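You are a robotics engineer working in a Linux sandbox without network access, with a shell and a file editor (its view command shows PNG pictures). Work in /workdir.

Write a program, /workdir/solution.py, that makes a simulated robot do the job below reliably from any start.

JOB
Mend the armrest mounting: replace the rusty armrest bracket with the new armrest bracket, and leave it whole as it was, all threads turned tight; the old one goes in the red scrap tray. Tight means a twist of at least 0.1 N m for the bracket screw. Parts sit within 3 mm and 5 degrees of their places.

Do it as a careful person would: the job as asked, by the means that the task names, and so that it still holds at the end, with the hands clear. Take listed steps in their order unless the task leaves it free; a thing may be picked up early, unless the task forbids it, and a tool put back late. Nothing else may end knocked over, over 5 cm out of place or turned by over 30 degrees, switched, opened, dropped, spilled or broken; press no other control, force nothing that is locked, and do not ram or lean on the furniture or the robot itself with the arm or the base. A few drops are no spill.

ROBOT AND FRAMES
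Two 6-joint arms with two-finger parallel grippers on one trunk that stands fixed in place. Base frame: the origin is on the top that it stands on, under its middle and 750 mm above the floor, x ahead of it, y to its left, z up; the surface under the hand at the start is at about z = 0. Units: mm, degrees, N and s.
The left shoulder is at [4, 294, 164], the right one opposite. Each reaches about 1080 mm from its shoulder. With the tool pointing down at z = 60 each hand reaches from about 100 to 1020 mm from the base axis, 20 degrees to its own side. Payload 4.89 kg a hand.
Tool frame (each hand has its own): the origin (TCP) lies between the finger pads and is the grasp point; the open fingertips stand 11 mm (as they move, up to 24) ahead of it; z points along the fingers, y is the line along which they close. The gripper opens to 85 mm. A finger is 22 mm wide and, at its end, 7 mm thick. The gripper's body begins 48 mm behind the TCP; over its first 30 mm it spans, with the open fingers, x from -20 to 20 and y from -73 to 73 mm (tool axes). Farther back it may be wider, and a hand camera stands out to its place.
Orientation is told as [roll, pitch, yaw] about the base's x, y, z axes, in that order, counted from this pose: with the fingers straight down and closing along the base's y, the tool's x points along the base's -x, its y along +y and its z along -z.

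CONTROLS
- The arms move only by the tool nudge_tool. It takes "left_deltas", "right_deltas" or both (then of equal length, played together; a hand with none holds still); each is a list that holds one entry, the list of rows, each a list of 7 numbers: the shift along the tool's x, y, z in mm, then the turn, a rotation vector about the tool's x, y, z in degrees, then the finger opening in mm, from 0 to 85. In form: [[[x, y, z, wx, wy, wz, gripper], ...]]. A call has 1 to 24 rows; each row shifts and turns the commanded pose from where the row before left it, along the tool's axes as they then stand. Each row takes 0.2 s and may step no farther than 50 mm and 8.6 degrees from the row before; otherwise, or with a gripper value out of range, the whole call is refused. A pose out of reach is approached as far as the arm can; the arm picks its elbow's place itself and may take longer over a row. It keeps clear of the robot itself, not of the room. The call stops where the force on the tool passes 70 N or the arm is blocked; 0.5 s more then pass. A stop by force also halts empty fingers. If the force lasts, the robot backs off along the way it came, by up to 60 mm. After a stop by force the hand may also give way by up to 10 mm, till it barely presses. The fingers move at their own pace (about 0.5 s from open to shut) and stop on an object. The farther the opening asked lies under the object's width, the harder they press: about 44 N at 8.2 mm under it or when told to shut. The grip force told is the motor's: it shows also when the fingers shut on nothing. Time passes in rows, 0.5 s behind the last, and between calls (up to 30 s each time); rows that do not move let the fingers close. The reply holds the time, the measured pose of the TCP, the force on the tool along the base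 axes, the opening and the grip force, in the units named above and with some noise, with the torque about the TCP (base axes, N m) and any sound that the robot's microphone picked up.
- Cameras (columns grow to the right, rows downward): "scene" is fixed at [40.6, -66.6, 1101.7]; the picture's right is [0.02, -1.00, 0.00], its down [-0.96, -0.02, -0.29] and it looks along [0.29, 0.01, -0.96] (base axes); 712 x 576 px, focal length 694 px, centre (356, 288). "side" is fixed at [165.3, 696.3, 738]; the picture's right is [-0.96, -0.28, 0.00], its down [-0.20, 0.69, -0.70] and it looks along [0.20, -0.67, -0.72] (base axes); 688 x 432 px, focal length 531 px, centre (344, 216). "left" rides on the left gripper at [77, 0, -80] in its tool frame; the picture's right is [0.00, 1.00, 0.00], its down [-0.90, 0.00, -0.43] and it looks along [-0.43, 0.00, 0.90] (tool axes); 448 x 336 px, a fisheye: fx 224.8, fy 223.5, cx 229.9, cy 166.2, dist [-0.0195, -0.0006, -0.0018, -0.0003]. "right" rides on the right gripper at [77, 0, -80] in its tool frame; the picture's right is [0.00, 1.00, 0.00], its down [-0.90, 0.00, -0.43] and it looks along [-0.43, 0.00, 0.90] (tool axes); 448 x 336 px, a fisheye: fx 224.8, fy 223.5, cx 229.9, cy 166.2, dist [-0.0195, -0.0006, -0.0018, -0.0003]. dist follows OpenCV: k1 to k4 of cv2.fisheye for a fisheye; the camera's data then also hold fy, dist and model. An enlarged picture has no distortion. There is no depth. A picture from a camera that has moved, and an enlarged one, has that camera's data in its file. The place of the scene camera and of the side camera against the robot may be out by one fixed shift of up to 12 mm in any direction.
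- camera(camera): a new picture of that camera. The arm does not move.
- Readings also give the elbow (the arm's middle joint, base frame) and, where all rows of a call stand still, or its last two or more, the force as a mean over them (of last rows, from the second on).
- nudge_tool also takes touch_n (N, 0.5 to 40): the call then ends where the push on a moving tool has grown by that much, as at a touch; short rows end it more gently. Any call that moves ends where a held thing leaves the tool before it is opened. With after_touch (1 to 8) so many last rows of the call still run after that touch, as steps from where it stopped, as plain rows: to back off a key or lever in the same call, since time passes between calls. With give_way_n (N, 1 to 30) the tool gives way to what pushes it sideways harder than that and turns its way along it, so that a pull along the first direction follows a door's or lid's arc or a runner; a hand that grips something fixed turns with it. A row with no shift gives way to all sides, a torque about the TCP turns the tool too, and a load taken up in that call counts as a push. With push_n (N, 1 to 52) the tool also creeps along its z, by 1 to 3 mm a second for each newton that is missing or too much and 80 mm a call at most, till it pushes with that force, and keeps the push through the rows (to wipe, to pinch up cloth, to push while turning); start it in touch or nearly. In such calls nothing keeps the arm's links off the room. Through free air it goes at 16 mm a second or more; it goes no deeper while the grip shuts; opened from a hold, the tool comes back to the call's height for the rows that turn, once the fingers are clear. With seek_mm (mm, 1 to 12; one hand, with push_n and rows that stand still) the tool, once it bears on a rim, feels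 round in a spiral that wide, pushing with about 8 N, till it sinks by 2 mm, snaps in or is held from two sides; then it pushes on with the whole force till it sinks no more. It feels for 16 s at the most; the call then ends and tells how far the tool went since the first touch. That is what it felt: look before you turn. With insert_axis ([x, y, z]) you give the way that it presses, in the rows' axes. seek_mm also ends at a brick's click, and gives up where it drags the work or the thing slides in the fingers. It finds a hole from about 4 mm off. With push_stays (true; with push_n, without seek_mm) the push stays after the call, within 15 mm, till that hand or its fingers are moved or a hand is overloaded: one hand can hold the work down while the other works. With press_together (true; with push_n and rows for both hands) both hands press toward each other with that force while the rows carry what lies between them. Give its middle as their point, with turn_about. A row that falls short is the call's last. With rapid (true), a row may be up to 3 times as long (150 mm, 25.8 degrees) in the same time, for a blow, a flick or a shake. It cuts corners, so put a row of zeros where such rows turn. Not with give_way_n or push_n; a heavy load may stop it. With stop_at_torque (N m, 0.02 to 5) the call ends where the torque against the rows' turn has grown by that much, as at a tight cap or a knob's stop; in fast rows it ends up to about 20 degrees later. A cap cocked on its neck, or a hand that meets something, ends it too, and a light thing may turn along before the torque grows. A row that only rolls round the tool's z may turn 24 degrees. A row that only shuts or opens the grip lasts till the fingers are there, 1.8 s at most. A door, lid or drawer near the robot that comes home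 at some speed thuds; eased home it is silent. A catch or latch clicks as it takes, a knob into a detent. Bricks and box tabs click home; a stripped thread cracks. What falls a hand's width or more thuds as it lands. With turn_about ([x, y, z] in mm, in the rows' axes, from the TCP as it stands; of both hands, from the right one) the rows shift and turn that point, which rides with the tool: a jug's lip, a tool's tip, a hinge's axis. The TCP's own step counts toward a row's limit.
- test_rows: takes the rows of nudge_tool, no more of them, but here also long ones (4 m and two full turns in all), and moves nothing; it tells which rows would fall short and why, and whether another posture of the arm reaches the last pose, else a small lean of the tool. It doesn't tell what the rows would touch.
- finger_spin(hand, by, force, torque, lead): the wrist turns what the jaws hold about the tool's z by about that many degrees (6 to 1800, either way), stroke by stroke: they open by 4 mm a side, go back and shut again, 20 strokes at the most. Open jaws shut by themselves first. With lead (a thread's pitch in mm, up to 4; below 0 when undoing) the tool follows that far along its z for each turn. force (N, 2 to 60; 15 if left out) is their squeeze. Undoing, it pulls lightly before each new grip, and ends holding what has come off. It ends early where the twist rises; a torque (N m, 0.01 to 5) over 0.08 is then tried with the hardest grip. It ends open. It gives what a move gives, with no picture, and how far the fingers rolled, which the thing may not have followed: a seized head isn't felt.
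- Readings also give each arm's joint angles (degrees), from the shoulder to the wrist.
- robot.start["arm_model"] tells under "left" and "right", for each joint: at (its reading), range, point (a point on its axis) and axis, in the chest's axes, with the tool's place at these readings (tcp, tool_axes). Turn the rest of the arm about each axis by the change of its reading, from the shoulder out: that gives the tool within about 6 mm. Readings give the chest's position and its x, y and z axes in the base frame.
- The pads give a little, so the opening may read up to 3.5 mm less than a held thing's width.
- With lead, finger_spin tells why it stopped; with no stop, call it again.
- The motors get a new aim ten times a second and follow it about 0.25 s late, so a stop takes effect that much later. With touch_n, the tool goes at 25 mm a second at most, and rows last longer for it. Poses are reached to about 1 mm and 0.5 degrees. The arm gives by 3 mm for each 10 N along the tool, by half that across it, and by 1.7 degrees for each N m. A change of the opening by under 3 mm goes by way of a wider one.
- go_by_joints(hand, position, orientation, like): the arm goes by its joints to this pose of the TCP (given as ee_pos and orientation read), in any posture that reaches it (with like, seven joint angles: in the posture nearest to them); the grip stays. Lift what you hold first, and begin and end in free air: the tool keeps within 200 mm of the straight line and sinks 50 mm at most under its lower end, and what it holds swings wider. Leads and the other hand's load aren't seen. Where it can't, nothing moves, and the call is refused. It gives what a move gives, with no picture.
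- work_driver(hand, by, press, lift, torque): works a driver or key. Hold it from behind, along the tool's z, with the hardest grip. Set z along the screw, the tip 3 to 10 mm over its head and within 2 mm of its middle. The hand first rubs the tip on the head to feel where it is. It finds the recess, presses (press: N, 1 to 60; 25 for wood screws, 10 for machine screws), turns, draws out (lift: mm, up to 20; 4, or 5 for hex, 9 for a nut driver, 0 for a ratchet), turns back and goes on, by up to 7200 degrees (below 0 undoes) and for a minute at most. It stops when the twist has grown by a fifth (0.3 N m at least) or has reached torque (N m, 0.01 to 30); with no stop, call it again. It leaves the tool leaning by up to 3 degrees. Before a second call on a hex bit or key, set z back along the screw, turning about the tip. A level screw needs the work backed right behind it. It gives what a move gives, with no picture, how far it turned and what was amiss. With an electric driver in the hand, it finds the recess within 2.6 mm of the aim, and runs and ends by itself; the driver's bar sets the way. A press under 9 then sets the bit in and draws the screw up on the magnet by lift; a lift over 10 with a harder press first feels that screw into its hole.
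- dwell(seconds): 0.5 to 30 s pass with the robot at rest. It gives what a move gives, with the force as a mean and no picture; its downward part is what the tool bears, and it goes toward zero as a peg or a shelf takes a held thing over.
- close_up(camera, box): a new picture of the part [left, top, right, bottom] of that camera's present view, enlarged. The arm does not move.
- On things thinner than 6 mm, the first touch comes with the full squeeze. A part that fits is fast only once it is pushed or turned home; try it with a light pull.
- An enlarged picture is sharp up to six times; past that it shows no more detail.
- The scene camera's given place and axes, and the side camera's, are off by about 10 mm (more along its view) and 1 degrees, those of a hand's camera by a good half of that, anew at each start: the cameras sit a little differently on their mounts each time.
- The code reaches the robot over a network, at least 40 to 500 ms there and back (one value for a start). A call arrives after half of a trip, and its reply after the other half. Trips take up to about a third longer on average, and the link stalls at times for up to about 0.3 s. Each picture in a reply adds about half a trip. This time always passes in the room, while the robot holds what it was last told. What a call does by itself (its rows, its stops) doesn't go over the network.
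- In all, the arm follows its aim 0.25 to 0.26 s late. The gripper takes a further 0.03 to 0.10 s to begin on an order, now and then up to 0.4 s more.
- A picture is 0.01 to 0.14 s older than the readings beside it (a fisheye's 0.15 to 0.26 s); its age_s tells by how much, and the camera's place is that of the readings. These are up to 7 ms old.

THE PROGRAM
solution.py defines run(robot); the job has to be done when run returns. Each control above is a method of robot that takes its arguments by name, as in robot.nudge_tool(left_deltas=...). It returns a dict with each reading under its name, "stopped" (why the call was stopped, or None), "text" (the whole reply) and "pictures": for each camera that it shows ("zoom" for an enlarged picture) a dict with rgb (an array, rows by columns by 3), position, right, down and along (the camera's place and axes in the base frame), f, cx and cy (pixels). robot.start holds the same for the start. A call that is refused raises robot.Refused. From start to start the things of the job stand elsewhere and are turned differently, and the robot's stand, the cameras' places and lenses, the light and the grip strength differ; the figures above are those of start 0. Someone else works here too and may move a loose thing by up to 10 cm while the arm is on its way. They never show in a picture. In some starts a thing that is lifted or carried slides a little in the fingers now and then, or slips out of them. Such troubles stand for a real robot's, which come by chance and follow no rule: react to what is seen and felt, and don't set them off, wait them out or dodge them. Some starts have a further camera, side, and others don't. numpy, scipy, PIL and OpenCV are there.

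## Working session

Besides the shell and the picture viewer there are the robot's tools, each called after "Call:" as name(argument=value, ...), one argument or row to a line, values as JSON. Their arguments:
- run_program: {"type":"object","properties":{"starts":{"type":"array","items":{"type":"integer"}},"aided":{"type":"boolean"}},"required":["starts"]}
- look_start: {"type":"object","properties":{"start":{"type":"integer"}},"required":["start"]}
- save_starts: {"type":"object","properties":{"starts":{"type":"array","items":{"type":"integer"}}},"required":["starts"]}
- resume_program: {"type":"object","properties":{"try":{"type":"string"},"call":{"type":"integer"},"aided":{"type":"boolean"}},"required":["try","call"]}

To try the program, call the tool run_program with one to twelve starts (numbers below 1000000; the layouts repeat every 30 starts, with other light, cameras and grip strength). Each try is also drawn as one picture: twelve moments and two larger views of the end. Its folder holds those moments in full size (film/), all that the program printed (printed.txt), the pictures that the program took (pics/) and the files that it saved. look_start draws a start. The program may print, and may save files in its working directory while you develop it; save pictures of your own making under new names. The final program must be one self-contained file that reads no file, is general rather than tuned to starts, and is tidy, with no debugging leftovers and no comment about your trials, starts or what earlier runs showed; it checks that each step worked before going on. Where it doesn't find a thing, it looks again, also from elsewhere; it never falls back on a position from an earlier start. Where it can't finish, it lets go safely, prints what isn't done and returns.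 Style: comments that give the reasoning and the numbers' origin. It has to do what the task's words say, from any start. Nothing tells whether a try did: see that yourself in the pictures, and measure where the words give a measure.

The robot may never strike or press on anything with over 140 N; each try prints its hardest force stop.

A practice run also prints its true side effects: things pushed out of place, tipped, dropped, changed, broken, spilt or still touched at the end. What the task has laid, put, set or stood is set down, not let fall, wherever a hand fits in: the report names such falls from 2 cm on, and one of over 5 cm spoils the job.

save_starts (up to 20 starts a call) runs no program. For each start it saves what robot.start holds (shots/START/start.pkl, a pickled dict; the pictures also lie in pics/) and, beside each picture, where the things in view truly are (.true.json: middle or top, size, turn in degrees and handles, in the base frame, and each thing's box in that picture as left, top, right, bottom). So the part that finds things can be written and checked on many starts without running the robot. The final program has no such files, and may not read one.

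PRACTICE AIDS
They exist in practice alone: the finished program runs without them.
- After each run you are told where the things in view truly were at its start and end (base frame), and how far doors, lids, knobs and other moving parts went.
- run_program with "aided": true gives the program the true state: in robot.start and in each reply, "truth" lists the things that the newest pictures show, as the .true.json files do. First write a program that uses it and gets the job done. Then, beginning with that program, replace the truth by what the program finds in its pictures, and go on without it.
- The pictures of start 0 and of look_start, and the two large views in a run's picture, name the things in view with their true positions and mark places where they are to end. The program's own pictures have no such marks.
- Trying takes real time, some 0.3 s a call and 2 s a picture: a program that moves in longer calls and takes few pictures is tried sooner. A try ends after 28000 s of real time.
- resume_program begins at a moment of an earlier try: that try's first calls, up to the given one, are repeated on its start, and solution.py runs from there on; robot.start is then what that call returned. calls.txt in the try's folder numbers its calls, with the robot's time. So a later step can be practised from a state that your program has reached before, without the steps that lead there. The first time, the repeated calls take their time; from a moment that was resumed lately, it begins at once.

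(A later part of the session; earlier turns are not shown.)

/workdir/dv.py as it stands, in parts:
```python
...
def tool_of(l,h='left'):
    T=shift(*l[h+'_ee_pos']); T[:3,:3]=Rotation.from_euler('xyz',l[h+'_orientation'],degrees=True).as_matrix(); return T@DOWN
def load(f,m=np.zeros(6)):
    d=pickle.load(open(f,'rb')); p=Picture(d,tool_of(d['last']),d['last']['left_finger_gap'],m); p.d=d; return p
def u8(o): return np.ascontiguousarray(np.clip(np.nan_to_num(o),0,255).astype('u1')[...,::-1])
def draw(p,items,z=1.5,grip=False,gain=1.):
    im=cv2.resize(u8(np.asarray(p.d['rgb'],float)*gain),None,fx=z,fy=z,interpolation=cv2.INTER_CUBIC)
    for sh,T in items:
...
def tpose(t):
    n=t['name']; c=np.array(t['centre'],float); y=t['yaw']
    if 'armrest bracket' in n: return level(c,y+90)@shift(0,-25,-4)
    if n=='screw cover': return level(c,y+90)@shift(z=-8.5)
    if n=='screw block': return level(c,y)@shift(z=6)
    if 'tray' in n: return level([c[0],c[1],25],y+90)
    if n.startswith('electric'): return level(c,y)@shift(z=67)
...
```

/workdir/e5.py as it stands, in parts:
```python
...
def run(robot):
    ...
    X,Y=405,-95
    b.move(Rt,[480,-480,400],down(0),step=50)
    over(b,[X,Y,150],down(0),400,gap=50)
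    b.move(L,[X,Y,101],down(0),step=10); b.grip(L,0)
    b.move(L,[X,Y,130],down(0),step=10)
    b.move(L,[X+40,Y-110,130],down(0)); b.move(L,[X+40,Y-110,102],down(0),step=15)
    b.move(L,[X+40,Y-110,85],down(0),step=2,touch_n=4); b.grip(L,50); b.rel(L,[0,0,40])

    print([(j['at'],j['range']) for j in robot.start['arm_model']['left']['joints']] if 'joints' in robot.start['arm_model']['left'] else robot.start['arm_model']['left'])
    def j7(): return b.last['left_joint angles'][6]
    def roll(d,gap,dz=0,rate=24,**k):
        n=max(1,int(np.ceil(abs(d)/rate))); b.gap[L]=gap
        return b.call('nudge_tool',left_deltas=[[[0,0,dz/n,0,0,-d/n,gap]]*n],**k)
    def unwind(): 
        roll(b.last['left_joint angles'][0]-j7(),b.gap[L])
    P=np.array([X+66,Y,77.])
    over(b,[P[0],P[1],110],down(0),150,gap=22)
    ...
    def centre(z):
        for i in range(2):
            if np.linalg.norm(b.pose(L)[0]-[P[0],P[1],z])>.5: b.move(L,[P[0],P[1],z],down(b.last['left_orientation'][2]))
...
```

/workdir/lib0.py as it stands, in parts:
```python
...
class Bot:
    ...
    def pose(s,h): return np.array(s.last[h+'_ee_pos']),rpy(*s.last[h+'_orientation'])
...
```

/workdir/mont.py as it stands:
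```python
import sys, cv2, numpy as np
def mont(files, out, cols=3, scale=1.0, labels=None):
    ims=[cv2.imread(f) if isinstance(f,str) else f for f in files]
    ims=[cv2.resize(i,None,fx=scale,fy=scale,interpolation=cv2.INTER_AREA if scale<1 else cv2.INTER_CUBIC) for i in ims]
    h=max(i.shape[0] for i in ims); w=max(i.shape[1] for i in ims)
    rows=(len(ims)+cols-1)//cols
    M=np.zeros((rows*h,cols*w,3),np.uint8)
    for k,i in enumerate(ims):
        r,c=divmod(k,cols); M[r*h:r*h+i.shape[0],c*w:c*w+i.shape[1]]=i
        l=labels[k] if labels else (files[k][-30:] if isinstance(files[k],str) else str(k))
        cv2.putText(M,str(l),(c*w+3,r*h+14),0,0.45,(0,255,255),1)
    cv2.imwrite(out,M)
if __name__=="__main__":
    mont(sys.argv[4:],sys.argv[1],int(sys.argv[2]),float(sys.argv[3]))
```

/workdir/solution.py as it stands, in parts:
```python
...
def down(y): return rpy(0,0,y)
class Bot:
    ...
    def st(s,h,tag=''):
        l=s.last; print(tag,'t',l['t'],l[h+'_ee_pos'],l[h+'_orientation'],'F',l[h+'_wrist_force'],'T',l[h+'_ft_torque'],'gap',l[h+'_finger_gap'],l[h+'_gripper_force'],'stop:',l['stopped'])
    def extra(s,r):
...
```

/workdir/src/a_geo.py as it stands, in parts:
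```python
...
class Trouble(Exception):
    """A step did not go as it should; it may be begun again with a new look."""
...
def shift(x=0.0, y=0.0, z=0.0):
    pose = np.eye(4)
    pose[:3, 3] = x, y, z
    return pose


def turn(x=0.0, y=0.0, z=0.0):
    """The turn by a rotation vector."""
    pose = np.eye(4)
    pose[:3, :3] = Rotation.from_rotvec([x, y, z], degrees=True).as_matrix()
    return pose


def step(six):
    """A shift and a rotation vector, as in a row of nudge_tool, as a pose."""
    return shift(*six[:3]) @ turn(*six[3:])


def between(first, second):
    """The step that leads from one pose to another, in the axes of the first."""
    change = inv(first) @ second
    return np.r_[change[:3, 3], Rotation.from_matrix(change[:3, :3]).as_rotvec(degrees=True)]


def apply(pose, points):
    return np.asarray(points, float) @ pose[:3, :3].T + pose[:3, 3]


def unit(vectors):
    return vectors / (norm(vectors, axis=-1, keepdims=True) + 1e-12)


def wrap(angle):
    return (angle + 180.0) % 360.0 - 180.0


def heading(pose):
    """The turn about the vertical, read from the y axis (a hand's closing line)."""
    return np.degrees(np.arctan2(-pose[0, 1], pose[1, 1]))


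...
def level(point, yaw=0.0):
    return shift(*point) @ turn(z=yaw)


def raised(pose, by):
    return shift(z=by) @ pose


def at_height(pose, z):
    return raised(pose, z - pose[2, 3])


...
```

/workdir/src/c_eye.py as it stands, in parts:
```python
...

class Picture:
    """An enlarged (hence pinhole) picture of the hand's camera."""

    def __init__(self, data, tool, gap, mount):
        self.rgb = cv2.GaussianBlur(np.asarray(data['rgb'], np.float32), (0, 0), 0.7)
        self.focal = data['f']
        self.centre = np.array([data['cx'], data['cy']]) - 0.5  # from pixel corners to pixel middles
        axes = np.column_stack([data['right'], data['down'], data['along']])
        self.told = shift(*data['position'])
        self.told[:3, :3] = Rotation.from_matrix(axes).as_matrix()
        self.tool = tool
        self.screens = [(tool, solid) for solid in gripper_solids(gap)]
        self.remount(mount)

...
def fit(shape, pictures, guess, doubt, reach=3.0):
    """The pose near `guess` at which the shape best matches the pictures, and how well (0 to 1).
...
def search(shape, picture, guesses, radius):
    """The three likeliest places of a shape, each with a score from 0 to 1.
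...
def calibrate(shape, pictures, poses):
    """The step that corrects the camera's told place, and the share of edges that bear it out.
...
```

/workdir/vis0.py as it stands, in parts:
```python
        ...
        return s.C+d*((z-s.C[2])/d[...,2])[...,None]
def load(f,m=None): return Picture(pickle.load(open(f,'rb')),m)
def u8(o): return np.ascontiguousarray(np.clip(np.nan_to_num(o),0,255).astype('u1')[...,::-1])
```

View /workdir/v/a.png

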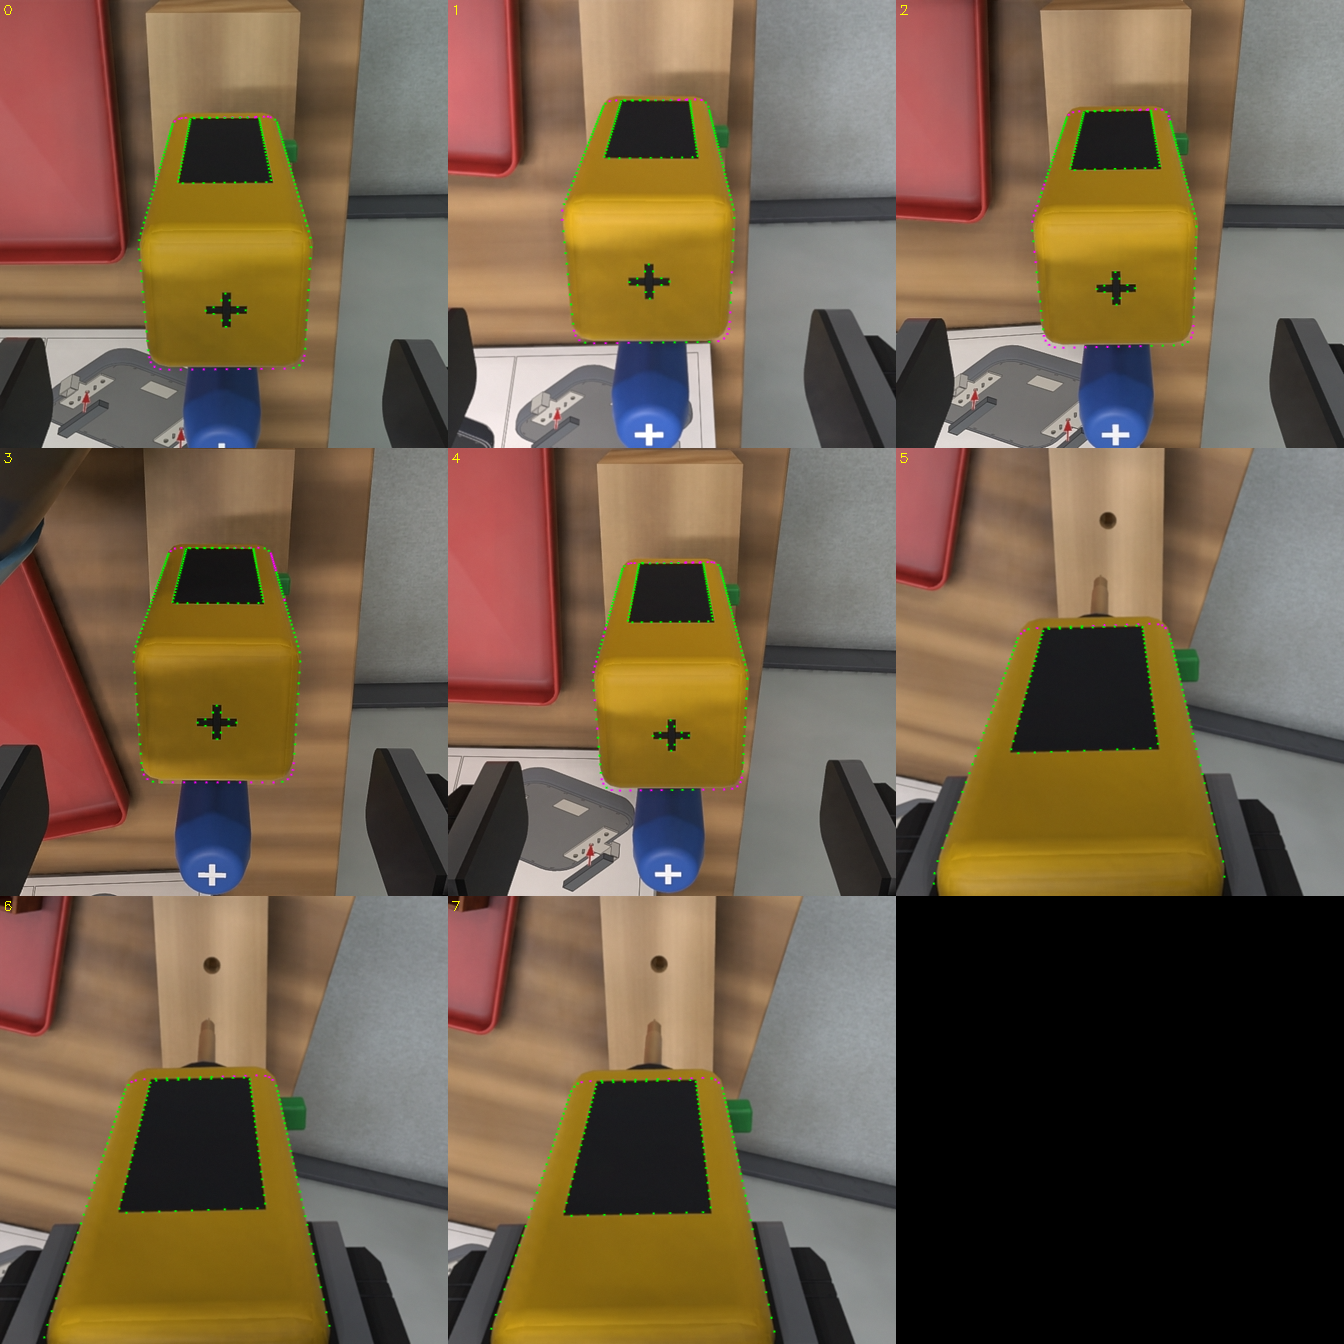

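```bash
cd /workdir; cat e6.py | head -30; cat > t10.py <<'E'
from dv import *
import time
def best(sh,P,z,yaws):
    out=[]
    for k,p in enumerate(P):
        ray=p.pose[:3,2]; mid=p.eye+ray*(z-p.eye[2])/ray[2]; rad=norm(mid-p.eye)*p.centre[0]/p.focal*.9
        for g,s in search(sh,p,[level(mid,y) for y in yaws],rad): out.append((s,g,k))
    return sorted(out,key=lambda o:-o[0])
for d in sorted(glob.glob('runs/020_start*')):
    TT=pickle.load(open(d+'/T.pkl','rb')); P=[load(f'{d}/s{k}.pkl') for k in range(3)]; o=[]
    for sh,key,z,yaws in ((BLOCK,'screw block',12,range(-180,0,6)),(COVERED,'rusty armrest bracket',75,range(-180,180,4)),(NEW,'armrest bracket',33,range(-180,180,4)),(TRAY,'red scrap tray',25,range(-90,90,4)),(DRIVER,'electric cross screwdriver',226,range(-45,45,10))):
        t=time.time(); K=tpose(TT[key]); r=best(sh,P,z,list(yaws)); e=[norm(g[:2,3]-K[:2,3]) for s,g,k in r]
        good=[s for (s,g,k),x in zip(r,e) if x<25]+[0]; bad=[s for (s,g,k),x in zip(r,e) if x>=25]+[0]
        o.append('%s %.2f/%.2f e%2.0f v%d %.0fs|'%(key[:5],good[0],bad[0],e[0],r[0][2],time.time()-t))
    print(d[-7:],*o)
mont([u8(p.d['rgb']) for p in P],'v/a.png',3,1)
E
time python3 t10.py
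```

```text
L='left'; Rt='right'
def upd(b):
    if not hasattr(b,'T'): b.T={}
    for t in b.truth or []:
        if 'centre' in t and (t['name']!='armrest bracket' or t['centre'][1]>-200) and (t['name']!='screw cover' or t['centre'][1]>-200): b.T[t['name'][:32]]=t
def look(b,P,half,name,h=L):
    b.grip(h,b.gap[h]); b.zoom_at(h,P,half,name); upd(b)
def over(b,p,R,z):
    q,Q=b.pose(L); b.move(L,[q[0],q[1],max(z,q[2])],step=50); b.move(L,[p[0],p[1],max(z,q[2])],R,step=50); b.move(L,np.array(p,float),R,step=40)
    q,Q=b.pose(L); e=np.linalg.norm(q-p); a=np.degrees(Rot.from_matrix(Q.T@R).magnitude())
    if e>4 or a>2: print('MISS',np.round(p),round(e),round(a),b.last['left_joint angles'])
def run(robot):
    b=Bot(robot); upd(b)
    q,Q=b.pose(L); b.move(L,[q[0],q[1],420],step=50)
    b.move(Rt,[480,-480,400],down(0),step=50)
    for k,P in enumerate([(330,480,100),(330,220,0),(360,-50,70)]):
        p,R=look_pose(P,520-P[2]*.5,0,75); over(b,p,R,400); look(b,P,100,'s%d'%k)
    K=b.T['screw block']['centre'][:2]
    V=[(0,64.5,330,0),(0,64.5,190,0),(-80,64.5,210,45),(-80,85,210,-45),(0,45,230,50),(80,64.5,210,-45),(80,85,300,0)]
    for k,(az,el,d,side) in enumerate(V):
        p,R=look_pose([*K,12],d,az,el); p=p+R[:,1]*side
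        over(b,p,R,0); look(b,[*K,12],13000/d+8,'c%d'%k)
    C=b.T['screw cover']['centre']; b.gap[L]=55
    over(b,[C[0]+30,C[1],200],down(0),200); look(b,[C[0],C[1],85],110,'cover1')
    over(b,[C[0],C[1],140],down(0),140); look(b,[C[0]-20,C[1],85],150,'cover2')
    t=b.T['armrest bracket']; y=t['yaw']+180; d=np.array([np.cos(np.radians(y)),np.sin(np.radians(y))]); N=np.array(t['centre'][:2])+36*d; b.gap[L]=70
    over(b,[*N,170],down(y),200); look(b,[*(N-40*d),33],110,'new1')
    over(b,[*N,105],down(y),105); look(b,[*(N-45*d),33],150,'new2'); print('new',t['centre'],y,b.last['left_joint angles'])
    t=b.T['red scrap tray']; over(b,[t['centre'][0],t['centre'][1]+36,230],down(90),230); look(b,t['centre'],130,'tray')
    t=b.T.get('electric cross screwdriver'); print('driver',t)
_start1 screw 0.66/0.48 e 8 v2 0s| rusty 0.73/0.38 e 5 v2 2s| armre 0.68/0.49 e 4 v1 2s| red s 0.68/0.54 e18 v0 1s| elect 0.73/0.06 e 5 v0 1s|
start10 screw 0.67/0.49 e 5 v1 0s| rusty 0.73/0.43 e 4 v2 2s| armre 0.65/0.42 e 7 v1 2s| red s 0.77/0.20 e 3 v1 1s| elect 0.75/0.13 e 4 v0 1s|
start11 screw 0.70/0.49 e10 v1 0s| rusty 0.75/0.42 e 8 v2 2s| armre 0.65/0.42 e 9 v1 2s| red s 0.78/0.28 e10 v1 1s| elect 0.77/0.06 e 8 v0 1s|
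start12 screw 0.71/0.51 e 8 v1 0s| rusty 0.75/0.42 e 6 v2 2s| armre 0.69/0.49 e 5 v1 2s| red s 0.75/0.06 e17 v1 1s| elect 0.60/0.06 e 2 v0 1s|
start14 screw 0.66/0.48 e 4 v1 0s| rusty 0.71/0.49 e 7 v2 2s| armre 0.62/0.46 e 4 v1 2s| red s 0.79/0.45 e 4 v1 1s| elect 0.76/0.06 e 4 v0 1s|
start16 screw 0.66/0.47 e 2 v1 0s| rusty 0.72/0.52 e 3 v2 2s| armre 0.53/0.46 e 4 v1 2s| red s 0.71/0.52 e12 v0 1s| elect 0.56/0.06 e 2 v0 1s|
_start3 screw 0.68/0.49 e 2 v1 0s| rusty 0.74/0.41 e 2 v2 2s| armre 0.63/0.42 e 1 v2 2s| red s 0.72/0.29 e 3 v1 1s| elect 0.73/0.06 e 2 v0 1s|
_start4 screw 0.69/0.49 e 3 v1 0s| rusty 0.73/0.45 e 5 v2 2s| armre 0.69/0.48 e 5 v1 2s| red s 0.78/0.52 e10 v0 1s| elect 0.73/0.43 e 3 v0 1s|
_start5 screw 0.69/0.53 e 5 v1 0s| rusty 0.70/0.50 e 4 v2 2s| armre 0.67/0.44 e 2 v2 2s| red s 0.79/0.44 e 3 v1 1s| elect 0.52/0.19 e 2 v0 1s|
_start6 screw 0.68/0.47 e 5 v1 0s| rusty 0.73/0.43 e 7 v2 2s| armre 0.69/0.49 e 7 v1 2s| red s 0.80/0.61 e 8 v1 1s| elect 0.77/0.07 e 6 v0 1s|
_start7 screw 0.68/0.49 e 4 v1 0s| rusty 0.70/0.49 e 5 v2 2s| armre 0.67/0.48 e 1 v1 2s| red s 0.70/0.45 e 7 v0 1s| elect 0.69/0.43 e 5 v0 1s|
_start9 screw 0.69/0.50 e 8 v1 0s| rusty 0.68/0.51 e 7 v2 2s| armre 0.69/0.48 e 5 v1 2s| red s 0.76/0.06 e 2 v0 1s| elect 0.74/0.51 e 6 v0 1s|
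real	1m14.402s
user	1m13.169s
sys	0m1.396s
```

View /workdir/v/a.png

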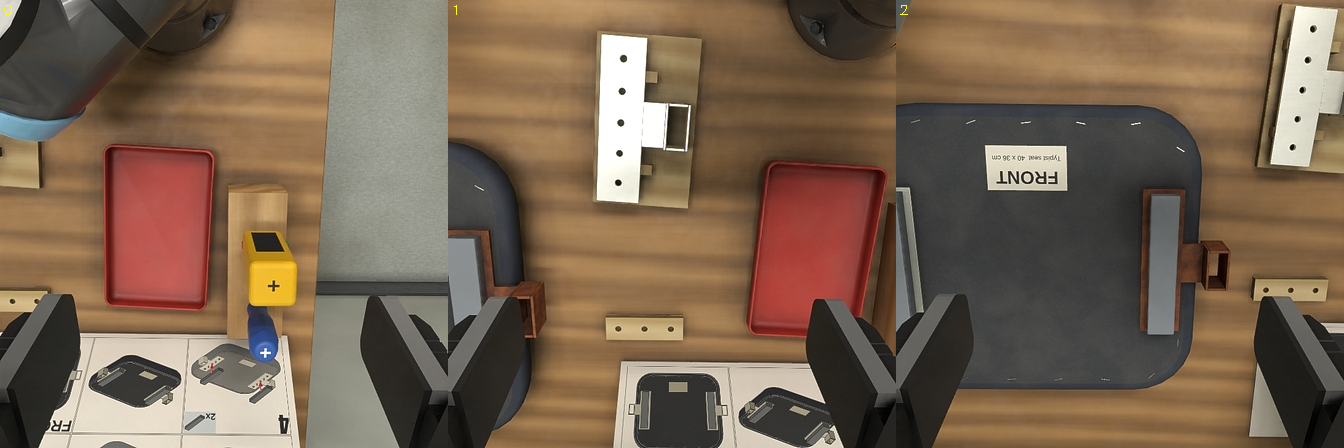

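```bash
cd /workdir; cat runs/01[4-9]_start0/printed.txt runs/02*/printed.txt | grep -o "stop: .*\|STOP.*\|> .*" | sed 's/[0-9.-]\+/N/g' | sort | uniq -c | sort -rn | cut -c1-250 | head -24; grep -E "^(touch|push|bar|fork)" runs/014_start0/printed.txt | head -9 | cut -c1-170;  grep -E "^(touch|push|bar)" runs/016_start0/printed.txt | tail -12 | cut -c1-170
```

```text
    140 stop: None
     28 STOP stopped in row N (left hand): the force on the tool changed by as much as was asked; the commanded pose now lies on the row's line, as far along as the tool got
     25 stop: stopped in row N (left hand): the force on the tool changed by as much as was asked; the commanded pose now lies on the row's line, as far along as the tool got
     10 > strokes: N
     10 > fingers rolled: N
      5 > heard: click
      3 stop: the twist at the wrist rose to the torque asked for
      3 > stopped: the twist at the wrist rose to the torque asked for
      2 stop: stopped in row N (left hand): the held thing left the tool; the commanded pose is now the measured one
      2 STOP stopped in row N (left hand): the held thing left the tool; the commanded pose is now the measured one
      1 stop: the grip shut on nothing
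      1 stop: the bit climbs out: the screw is home, or wants a harder push
      1 stop: stopped in row N (left hand): the torque grew by the amount asked; the commanded pose is now the measured one
      1 > turned: N
      1 > stopped: the grip shut on nothing
      1 > stopped: the bit climbs out: the screw is home, or wants a harder push
      1 > stopped in row N (left hand): the held thing left the tool; the commanded pose is now the measured one
touch t 75.9 [340.0, -93.2, 283.4] [0.2, 0.0, -0.1] F [0.2, -0.1, -3.1] T [-0.02, 0.01, 0.0] gap 42.2 43.9 stop: stopped in row 7 (left hand): the force on the tool chang
push t 78.9 [340.8, -94.3, 286.9] [-0.8, -0.2, -0.1] F [0.6, -0.8, 12.2] T [-0.18, -0.24, 0.0] gap 42.2 43.6 stop: None
push t 81.9 [339.8, -93.8, 287.2] [-0.3, 0.0, -0.1] F [-1.9, -0.8, 10.0] T [-0.22, 0.13, 0.03] gap 42.2 43.6 stop: None
push t 84.9 [340.5, -93.7, 287.5] [-0.4, -0.1, -0.1] F [-0.5, -1.5, 10.1] T [-0.18, 0.1, -0.01] gap 42.2 43.1 stop: None
touch t 96.4 [408.8, -93.4, 283.8] [0.3, -0.2, -0.1] F [-0.4, 0.0, -3.7] T [-0.01, 0.04, 0.01] gap 42.2 43.1 stop: stopped in row 7 (left hand): the force on the tool cha
push t 99.4 [407.7, -94.3, 284.7] [-0.3, 0.3, -0.2] F [-2.3, 0.2, 11.8] T [0.09, 0.39, -0.02] gap 42.2 43.7 stop: None
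push t 102.4 [407.8, -94.2, 286.5] [-0.4, 0.0, -0.2] F [-0.7, -0.2, 8.6] T [-0.01, 0.24, 0.0] gap 42.2 42.9 stop: None
push t 105.4 [407.8, -94.2, 286.5] [-0.4, 0.0, -0.2] F [-0.7, -0.2, 8.1] T [-0.02, 0.2, -0.01] gap 42.2 43.3 stop: None
touch t 117.4 [472.9, -94.9, 282.5] [-0.1, 0.1, -0.2] F [0.0, 0.2, -3.0] T [0.0, -0.04, 0.01] gap 42.2 42.5 stop: stopped in row 9 (left hand): the force on the tool chan
bar t 439.0 [434.4, 25.2, 329.6] [-0.4, -80.0, 45.2] F [-0.2, 0.4, 0.4] T [-0.04, 0.02, 0.01] gap 85.2 0.1 stop: None
bar t 440.7 [434.4, 25.3, 329.6] [-0.4, -80.0, 45.2] F [1.3, 0.3, 0.7] T [0.0, 0.01, 0.0] gap 85.2 0.1 stop: None
touch t 457.8 [407.1, -95.4, 281.9] [0.1, 0.2, 0.2] F [0.5, 1.1, -4.5] T [-0.02, 0.01, 0.0] gap 41.9 43.4 stop: None
touch t 470.2 [474.8, -95.1, 281.3] [0.1, 0.1, 0.1] F [0.1, 0.8, -3.3] T [-0.02, -0.01, -0.02] gap 41.9 43.1 stop: None
```

```bash
cd /workdir; cat > src/d_arm.py <<'E'


# -------------------------------------------------------------------- moving

class Arm:
    """One arm: its readings, and its moves as rows of nudge_tool."""

    def __init__(self, robot, side):
        self.robot, self.side = robot, side
        model = robot.start['arm_model'][side]
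        self.foot = np.array(model['point'][0][:2])  # the upright first axis
        self.wrist = np.array([0, 0, -norm(np.subtract(model['point'][6], model['tcp'])) - 100])
        self.read(robot.start)
        self.aim = self.pose  # the commanded pose, from which rows count
        self.opening = min(85.0, self.gap)

    def read(self, reply):
        self.pose = shift(*reply[self.side + '_ee_pos'])
        self.pose[:3, :3] = Rotation.from_euler('xyz', reply[self.side + '_orientation'], degrees=True).as_matrix()
        self.pose = self.pose @ DOWN
        self.gap = reply[self.side + '_finger_gap']
        self.force = np.array(reply[self.side + '_wrist_force'])
        self.roll = reply[self.side + '_joint angles'][6]

    def rows(self, poses):
        return [[*map(float, between(a, b)), float(self.opening)] for a, b in zip([self.aim] + poses, poses)]

    def nudge(self, poses, **options):
        """Plays one row to each pose. Tells whether a touch ended it; any other stop is a Trouble."""
        reply = self.robot.nudge_tool(**{self.side + '_deltas': [self.rows(poses)]}, **options)
        self.read(reply)
        stop = reply['stopped'] or ''
        touched = 'as much as was asked' in stop
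        # The hand scatters by half a millimetre round its aim, so a small miss is believed only in part.
        miss = self.pose[:3, 3] - poses[-1][:3, 3]
        self.aim = shift(*(-0.65 * miss if norm(miss) < 1.5 and not stop else 0 * miss)) @ self.pose
        if stop and not touched:
            raise Trouble(stop)
        return touched

    def move(self, *poses, pace=45.0, touch=None):
        """Goes through the poses in straight lines, `pace` mm a row. Tells whether it touched."""
        path = []
        for start, end in zip((self.aim,) + poses, poses):
            change = between(start, end)
            count = int(max(norm(change[:3]) / pace, norm(change[3:]) / 7.5)) + 1
            path += [start @ step(change * (k + 1) / count) for k in range(count)]
        if pace > 10:
            path += [path[-1]] * 2  # time to come to rest
        for first in range(0, len(path), 24):
            if self.nudge(path[first:first + 24], **({'touch_n': touch} if touch else {})):
                return True
        if norm(between(self.pose, poses[-1])) > 8:
            raise Trouble('the hand has not got to where it was sent')
        return False

    def rise(self, by, pace=10.0):
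        self.move(raised(self.aim, by), pace=pace)

    def bring(self, point, goal, **options):
        """Shifts the hand, without turning it, so that a point of the tool frame comes to `goal`."""
        return self.move(shift(*(goal - apply(self.aim, point))) @ self.aim, **options)

    def fingers(self, opening):
        self.opening = opening
        self.nudge([self.aim])

    def spin(self, **arguments):
        """finger_spin; gives the reason for which it stopped."""
        reply = self.robot.finger_spin(hand=self.side, **arguments)
        self.read(reply)
        self.aim, self.opening = self.pose, min(85.0, self.gap)
        return reply['stopped'] or ''

    def polar(self, pose):
        """The wrist's distance and bearing from the first axis, and the last joint's angle."""
        x, y = apply(pose, self.wrist)[:2] - self.foot
        distance, bearing = np.hypot(x, y), np.degrees(np.arctan2(y, x))
        slant = np.degrees(np.arcsin(ARM_OFFSET / max(distance, ARM_OFFSET)))
        return np.array([distance, bearing, wrap(heading(pose) - bearing - slant)])

    def route(self, goal, height):
        """Poses that lead to `goal`: up, round the arm's foot at that height, and down.

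        The hand turns the way that keeps the last joint within its range.
        """
        start, end = self.polar(self.aim), self.polar(goal)
        start[2] = self.roll + wrap(start[2] - self.roll)
        tilts = [turn(z=-heading(pose)) @ shift(*-pose[:3, 3]) @ pose for pose in (self.aim, goal)]
        heights = max(height, self.aim[2, 3]), max(height, goal[2, 3])
        count = int(max(abs(end[1] - start[1]) / 20, abs(end[2] - start[2]) / 60)) + 1
        poses = []
        for share in np.linspace(0, 1, count + 1):
            distance, bearing, roll = start + share * (end - start)
            slant = np.degrees(np.arcsin(ARM_OFFSET / max(distance, ARM_OFFSET)))
            pose = turn(z=roll + bearing + slant) @ tilts[0] @ step(share * between(*tilts))
            wrist = self.foot + apply(turn(z=bearing), [distance, 0, 0])[:2]
            poses.append(shift(*(wrist - apply(pose, self.wrist)[:2]), np.interp(share, (0, 1), heights)) @ pose)
        return poses + [goal]

    def reaches(self, goal, height):
        """Whether the arm gets to `goal`, with its shoulder clear of what stands under the hand."""
        if self.polar(goal)[0] < NEAREST:
            return False
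        reply = self.robot.test_rows(**{self.side + '_deltas': [self.rows(self.route(goal, height))]})
        return 'every row is in reach' in reply['text']


class Camera:
    """A hand's camera."""

    def __init__(self, arm):
        self.arm, self.lens = arm, arm.robot.start['pictures'][arm.side]
        self.offset = inv(arm.pose) @ told_pose(self.lens)
        self.mount = np.zeros(6)

    def take(self, point, radius):
        """An enlarged picture of what lies within `radius` of a point."""
        lens = self.lens
        local = apply(inv(self.arm.pose @ self.offset @ step(self.mount)), point)
        angle = np.arctan2(norm(local[:2]), local[2])
        middle = unit(local[:2]) * lens['f'] * angle * (1 + lens['dist'][0] * angle ** 2) + [lens['cx'], lens['cy']]
        size = np.array(lens['rgb'].shape[1::-1])
        middle = np.clip(middle, 20, size - 20)
        # A box of 76 pixels is the sixfold enlargement; past 320 the picture's rim is drawn out.
        half = np.clip(lens['f'] * np.arctan(radius / norm(local)), 38, 160)
        corners = np.r_[np.maximum(middle - half, 0), np.minimum(middle + half, size - 1)]
        reply = self.arm.robot.close_up(camera=self.arm.side, box=[int(c) for c in corners])
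        return Picture(reply['pictures']['zoom'], self.arm.pose, self.arm.gap, self.mount)

    def vantage(self, point, distance, yaw=0.0, slant=20.0, pitch=0.0):
        """The hand pose from which the point is seen `slant` degrees from the hand's axis.

        25 degrees is the picture's middle; the fingertips begin at about 33.
        """
        sight = apply(turn(y=-slant), [0, 0, distance])
        return level(point, yaw) @ turn(y=-pitch) @ DOWN @ shift(*-(self.offset[:3, 3] + sight))
E
python3 - <<'E'
s=open('/workdir/src/c_eye.py').read()
s=s.replace('''class Picture:
''','''def told_pose(data):
    """A camera's pose as its picture's data tell it."""
    pose = shift(*data['position'])
    pose[:3, :3] = Rotation.from_matrix(np.column_stack([data['right'], data['down'], data['along']])).as_matrix()
    return pose


class Picture:
''',1)
s=s.replace('''        axes = np.column_stack([data['right'], data['down'], data['along']])
        self.told = shift(*data['position'])
        self.told[:3, :3] = Rotation.from_matrix(axes).as_matrix()
        self.tool = tool
''','''        self.told = told_pose(data)
''')
open('/workdir/src/c_eye.py','w').write(s)
s=open('/workdir/src/d_arm.py').read()
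s=s.replace('''class Arm:''','''# From the arm's model: the wrist lies 242 mm behind the TCP, in a plane 134 mm beside
# the first axis. With the wrist under 200 mm from that axis the shoulder swings in under it.
WRIST, ARM_OFFSET, NEAREST = np.array([0, 0, -242.0]), 134.0, 200.0


class Arm:''',1)
s=s.replace('''        model = robot.start['arm_model'][side]
        self.foot = np.array(model['point'][0][:2])  # the upright first axis
        self.wrist = np.array([0, 0, -norm(np.subtract(model['point'][6], model['tcp'])) - 100])
''','''        self.foot = np.array(robot.start['arm_model'][side]['point'][0][:2])  # the upright first axis
''').replace('self.wrist','WRIST')
open('/workdir/src/d_arm.py','w').write(s)
s=open('/workdir/dv.py').read()
s=s.replace("p.d=d; return p","p.d=d; p.tool=tool_of(d['last']); return p")
open('/workdir/dv.py','w').write(s)
E
cat > hooks.py <<'E'


# ---------------------------------------------------------------- dev hooks
import pickle, time
np.set_printoptions(precision=1, suppress=True, linewidth=200)
class Spy:
    def __init__(s, robot):
        s.robot = robot; s.start = robot.start; s.last = robot.start; s.Refused = robot.Refused; s.n = 0; s.calls = 0; s.truth = robot.start.get('truth'); s.tag = ''
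    def __getattr__(s, name):
        def call(**k):
            r = getattr(s.robot, name)(**k); s.calls += 1
            if 'left_ee_pos' in r: s.last = r
            if name == 'close_up':
                s.n += 1; s.truth = r.get('truth'); p = r['pictures']['zoom']
                d = dict(p, last={a: b for a, b in s.last.items() if a not in ('pictures', 'truth')}, truth=s.truth, mount=MOUNT[0], side=k['camera'])
                d['rgb'] = cv2.imencode('.png', p['rgb'])[1]
                pickle.dump(d, open('p%03d.pkl' % s.n, 'wb'))
            elif name != 'test_rows':
                for l in r['text'].split('\n'):
                    if l.startswith('heard'): print('      >', l, 't', r['t'])
            return r
        return call
    def st(s, tag='', h='left'):
        l = s.last; print('     ', tag, 't', l['t'], l[h+'_ee_pos'], l[h+'_orientation'], 'F', l[h+'_wrist_force'], 'T', l[h+'_ft_torque'], 'gap', l[h+'_finger_gap'], (l['stopped'] or '')[-60:])
MOUNT = [np.zeros(6)]
E
cat > x1.py <<'E'
def run(robot):
    robot=Spy(robot); A=Arm(robot,'left'); B=Arm(robot,'right'); C=Camera(A)
    A.move(at_height(A.aim,430)); B.move(level([480,-480,400])@DOWN); A.fingers(60)
    A.move(*A.route(level([360,200,430])@DOWN,430)); robot.st(); C.take([330,200,0],330)
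    T={t['name']:t for t in robot.truth}; K=np.array(T['screw block']['centre'])+[0,0,6]
    P=[];poses=[]
    for yaw,pitch,dist,side in ((0,0,330,0),(0,0,190,0),(-80,0,210,-45),(-80,-20,230,0),(0,20,230,50),(80,0,210,45),(80,-20,300,0)):
        A.move(*A.route(C.vantage(K,dist,yaw,25,pitch)@shift(y=side),0)); robot.st(); p=C.take(K,75)
        g=search(BLOCK,p,[level(K,y) for y in range(-99,-80,3)],25)[0][0]; g,q=fit(BLOCK,[p],g,[3,3,8,0,0,3]); P.append(p); poses.append(g)
    C.mount,K,q=calibrate(BLOCK,P,poses); MOUNT[0]=C.mount; print(C.mount,K[:3,3],q)
    A.move(*A.route(level([360,430,430])@DOWN,430)); C.take([300,430,100],250); T={t['name']:t for t in robot.truth}
    t=T['electric cross screwdriver']; D=np.array([*t['centre'][:2],226]); y=t['yaw']; print(t,T.get('tool block'),T.get('cross screwdriver'))
    for yaw,pitch,dist,dz,rad in ((0,0,150,0,70),(0,0,280,-156,130),(0,15,210,-60,90),(90,50,260,-90,130),(90,20,230,-60,100),(60,45,260,-90,130),(150,25,250,-60,100)):
        G=C.vantage(D+[0,0,dz],dist,y+yaw,20,pitch); ok=A.reaches(G,330); print(yaw,pitch,G[:3,3],ok)
        if ok: A.move(*A.route(G,330)); robot.st(); C.take(D+[0,0,dz],rad); print(robot.n)
E
cat src/[a-d]_*.py hooks.py x1.py > solution.py; python3 -c "
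import pickle
L=pickle.load(open('layouts.pkl','rb'))
for k,v in L.items(): print(k,v['electric cross screwdriver'],v['red scrap tray'],v['armrest bracket'],v['screw block'][:2])" | sed 's/\.0//g'
```

```text
0 (263, 429, 159, 15) (243, 256, 13, -90) (304, 89, 37, -105) (465, 90)
1 (339, 538, 159, -1) (333, 404, 13, -90) (264, 203, 37, -116) (465, 190)
2 (278, 539, 159, -7) (353, 395, 13, -92) (219, 197, 37, -54) (465, 190)
3 None None (239, 84, 37, -63) (415, 90)
4 (340, 546, 159, -11) (349, 358, 13, -85) (323, 178, 37, -82) (465, 190)
5 None (359, 264, 13, -77) (239, 49, 37, -89) (465, 90)
6 None (329, 334, 13, -96) (231, 154, 37, -103) (465, 140)
7 (343, 551, 159, 3) (345, 410, 13, -90) (271, 208, 37, -105) (465, 190)
8 None None (206, 109, 37, -98) (415, 140)
9 (350, 525, 159, 0) (359, 397, 13, -93) (207, 192, 37, -94) (465, 190)
10 (317, 445, 159, -15) None (251, 97, 37, -97) (465, 90)
11 None None (236, 76, 37, -110) (465, 90)
12 None (327, 393, 13, -90) (246, 204, 37, -74) (465, 190)
13 (262, 362, 159, 9) (273, 246, 13, -93) (175, 75, 37, -83) (415, 90)
14 None (282, 284, 13, -92) (173, 123, 37, -91) (415, 140)
15 None (294, 383, 13, -88) (185, 214, 37, -93) (365, 190)
16 (297, 543, 159, 8) None (153, 222, 37, -86) (415, 190)
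17 None (354, 284, 13, -89) (293, 101, 37, -79) (465, 90)
18 (275, 417, 159, -4) (264, 271, 13, -82) (306, 97, 37, -93) (465, 90)
19 None (287, 278, 13, -91) (243, 101, 37, -96) (415, 90)
20 None None (294, 146, 37, -86) (465, 140)
21 (323, 557, 159, -1) (339, 405, 13, -85) (243, 194, 37, -129) (465, 190)
22 None (362, 369, 13, -95) (336, 167, 37, -91) (465, 190)
23 (278, 482, 159, 5) (312, 333, 13, -77) (278, 120, 37, -80) (415, 140)
24 (263, 538, 159, -6) (323, 373, 13, -77) (197, 177, 37, -82) (465, 190)
25 None None (169, 172, 37, -103) (415, 140)
26 (320, 528, 159, 5) None (195, 158, 37, -80) (465, 190)
27 None (256, 392, 13, -91) (233, 224, 37, -91) (415, 190)
28 (265, 439, 159, 3) (311, 278, 13, -112) (317, 83, 37, -81) (465, 90)
29 (331, 484, 159, 8) None (298, 165, 37, -104) (465, 140)
```

Call:
run_program(
  starts=[4],
  aided=true,
)

```text
start 4: the program ran to its end; ended at 60 s after 39 calls; force stops 0; side effects: none; picture: runs/022_start4/film.png
truly, at the start (base frame, mm): armrest bracket middle [323.0, 178.0, 37.0], turned -82.0 degrees; armrest bracket middle [405.0, -330.0, 79.0], turned 90.0 degrees; screw cover middle [405.0, 5.0, 84.0], turned -90.0 degrees; screw cover middle [405.0, -305.0, 84.0], turned -90.0 degrees; rusty armrest bracket middle [405.0, 30.0, 79.0], turned -90.0 degrees; scrap top [349.0, 358.0, 4.0], turned -85.0 degrees; seat leaflet middle [606.0, 354.0, 133.0], turned -89.0 degrees; cross screwdriver middle [422.0, 529.0, 101.0], turned -11.0 degrees; typist seat middle [405.0, -150.0, 43.0], turned -90.0 degrees; electric cross screwdriver middle [340.0, 546.0, 159.0], turned -11.0 degrees; screw block middle [465.0, 190.0, 6.0], turned -90.0 degrees; way bar (green end pushed in: it drives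 in; red: o middle [341.0, 550.0, 108.0], slid to -5.0 (shut -5.0, open 5.0); tool block middle [382.0, 537.0, 35.0], turned -11.0 degrees; red scrap tray middle [349.0, 358.0, 13.0], turned -85.0 degrees; electric cross screwdriver shaft middle [340.0, 545.0, 55.0], turned to 0.0 degrees (shut 0.0, open 360.0)
truly, at the end (base frame, mm): armrest bracket middle [323.0, 178.0, 37.0], turned -82.0 degrees; armrest bracket middle [405.0, -330.0, 79.0], turned 90.0 degrees; screw cover middle [405.0, 5.0, 84.0], turned -90.0 degrees; screw cover middle [405.0, -305.0, 84.0], turned -90.0 degrees; rusty armrest bracket middle [405.0, 30.0, 79.0], turned -90.0 degrees; scrap top [349.0, 358.0, 4.0], turned -85.0 degrees; electric cross screwdriver middle [340.0, 546.0, 159.0], turned -11.0 degrees; cross screwdriver middle [422.0, 529.0, 101.0], turned -11.0 degrees; way bar (green end pushed in: it drives in; red: o middle [341.0, 550.0, 108.0], slid to -5.0 (shut -5.0, open 5.0); electric cross screwdriver shaft middle [340.0, 545.0, 55.0], turned to 0.0 degrees (shut 0.0, open 360.0); tool block middle [382.0, 537.0, 35.0], turned -11.0 degrees; seat leaflet middle [606.0, 354.0, 133.0], turned -89.0 degrees; red scrap tray middle [349.0, 358.0, 13.0], turned -85.0 degrees; screw block middle [465.0, 190.0, 6.0], turned -90.0 degrees; bracket rest middle [323.0, 178.0, 14.0], turned -82.0 degrees
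truly, parts that move: way bar (green end pushed in: it drives in; red: o slides from -5 (shut) to 5 (open) mm: -5 at the start, -5 to -5 on the way, -5 at the end; electric cross screwdriver shaft turns from 0 (shut) to 360 (open) degrees: 0 at the start, 0 to 0 on the way, 0 at the end
       t 8.5 [361.4, 200.7, 426.0] [-0.1, 0.2, 0.1] F [-0.5, 1.2, -0.9] T [0.02, 0.01, 0.0] gap 60.4 
       t 11.3 [397.8, 193.0, 234.7] [0.0, -0.5, 0.1] F [-0.2, -0.3, 0.4] T [0.03, -0.01, 0.0] gap 60.4 
       t 14.1 [463.7, 188.2, 107.5] [-0.2, 0.0, 0.0] F [-0.9, 0.0, 0.6] T [0.01, -0.01, -0.02] gap 60.4 
       t 18.4 [418.5, 197.7, 116.7] [-0.1, 0.4, -80.0] F [-0.4, 0.1, -0.3] T [0.0, 0.0, 0.03] gap 60.4 
       t 20.9 [468.8, 166.1, 138.5] [-0.2, 19.9, -80.3] F [1.0, 0.4, 0.2] T [0.0, 0.01, 0.0] gap 60.4 
       t 25.4 [403.2, 239.2, 129.4] [0.0, -20.0, 0.0] F [-0.3, -0.4, -1.7] T [-0.02, -0.02, 0.01] gap 60.4 
       t 29.7 [416.1, 186.5, 120.2] [0.2, -0.1, 80.0] F [0.4, -0.2, 0.9] T [0.04, 0.0, 0.02] gap 60.4 
       t 32.2 [467.4, 207.4, 210.5] [-0.4, 19.8, 80.0] F [0.0, -0.5, 1.1] T [0.02, -0.04, -0.02] gap 60.4 
[ 0.9  4.1  8.8 -0.3 -0.   0.1] [465.8 189.2  11.9] 0.9053240407956636
{'name': 'electric cross screwdriver', 'centre': [340.0, 546.0, 159.0], 'size': [42.0, 42.0, 134.0], 'yaw': -11.0, 'tilt': 0, 'foot_top_z': [92.0, 226.0]} {'name': 'tool block', 'centre': [382.0, 537.0, 35.0], 'size': [190.0, 70.0, 70.0], 'yaw': -11.0, 'tilt': 0, 'foot_top_z': [0.0, 70.0]} {'name': 'cross screwdriver', 'centre': [422.0, 529.0, 101.0], 'size': [32.0, 28.0, 190.0], 'yaw': -11.0, 'tilt': 1, 'foot_top_z': [6.0, 196.0]}
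0 0 [364.6 541.6 287.1] True
       t 40.3 [365.9, 542.0, 282.9] [0.0, -0.1, -11.2] F [0.3, 0.0, 0.7] T [0.0, 0.03, 0.05] gap 60.4 
10
0 0 [321.  550.1 253.2] True
       t 43.1 [318.4, 549.0, 254.5] [0.0, -0.1, -11.2] F [0.0, 0.0, 0.0] T [0.0, -0.01, 0.04] gap 60.4 
11
0 15 [314.5 551.4 280.6] True
       t 45.9 [312.8, 550.2, 282.0] [-0.1, -15.0, -10.8] F [0.9, 0.2, 1.1] T [0.01, -0.04, 0.0] gap 60.4 
12
90 50 [314.  414.5 232. ] True
       t 51.7 [316.7, 413.8, 232.6] [0.1, -50.2, 79.0] F [0.2, -0.3, 0.0] T [0.01, -0.01, 0.01] gap 60.4 
13
90 20 [330.3 498.2 293.2] True
       t 55.3 [329.9, 500.2, 291.7] [-0.2, -20.1, 78.8] F [0.3, -0.2, 0.6] T [0.0, -0.01, -0.05] gap 60.4 
14
60 45 [257.6 451.8 243.3] False
150 25 [395.5 497.2 302.6] True
       t 59.1 [396.8, 498.1, 302.5] [0.3, -25.1, 139.0] F [0.4, 0.3, -0.4] T [-0.03, -0.04, -0.03] gap 60.4 
15
```

```bash
cd /workdir; python3 - <<'E'
s=open('dv.py').read()
s=s.replace("d=pickle.load(open(f,'rb')); p=","d=pickle.load(open(f,'rb'))\n    if np.ndim(d['rgb'])<3: d['rgb']=cv2.imdecode(d['rgb'],1)\n    if m is None: m=d.get('mount',np.zeros(6))\n    p=").replace("def load(f,m=np.zeros(6))","def load(f,m=None)")
open('dv.py','w').write(s)
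E
python3 -c "
from dv import *
mont([u8(load('runs/022_start4/p%03d.pkl'%k).d['rgb']) for k in range(10,16)],'v/a.png',3,1)"
```

```text
(no output)
```

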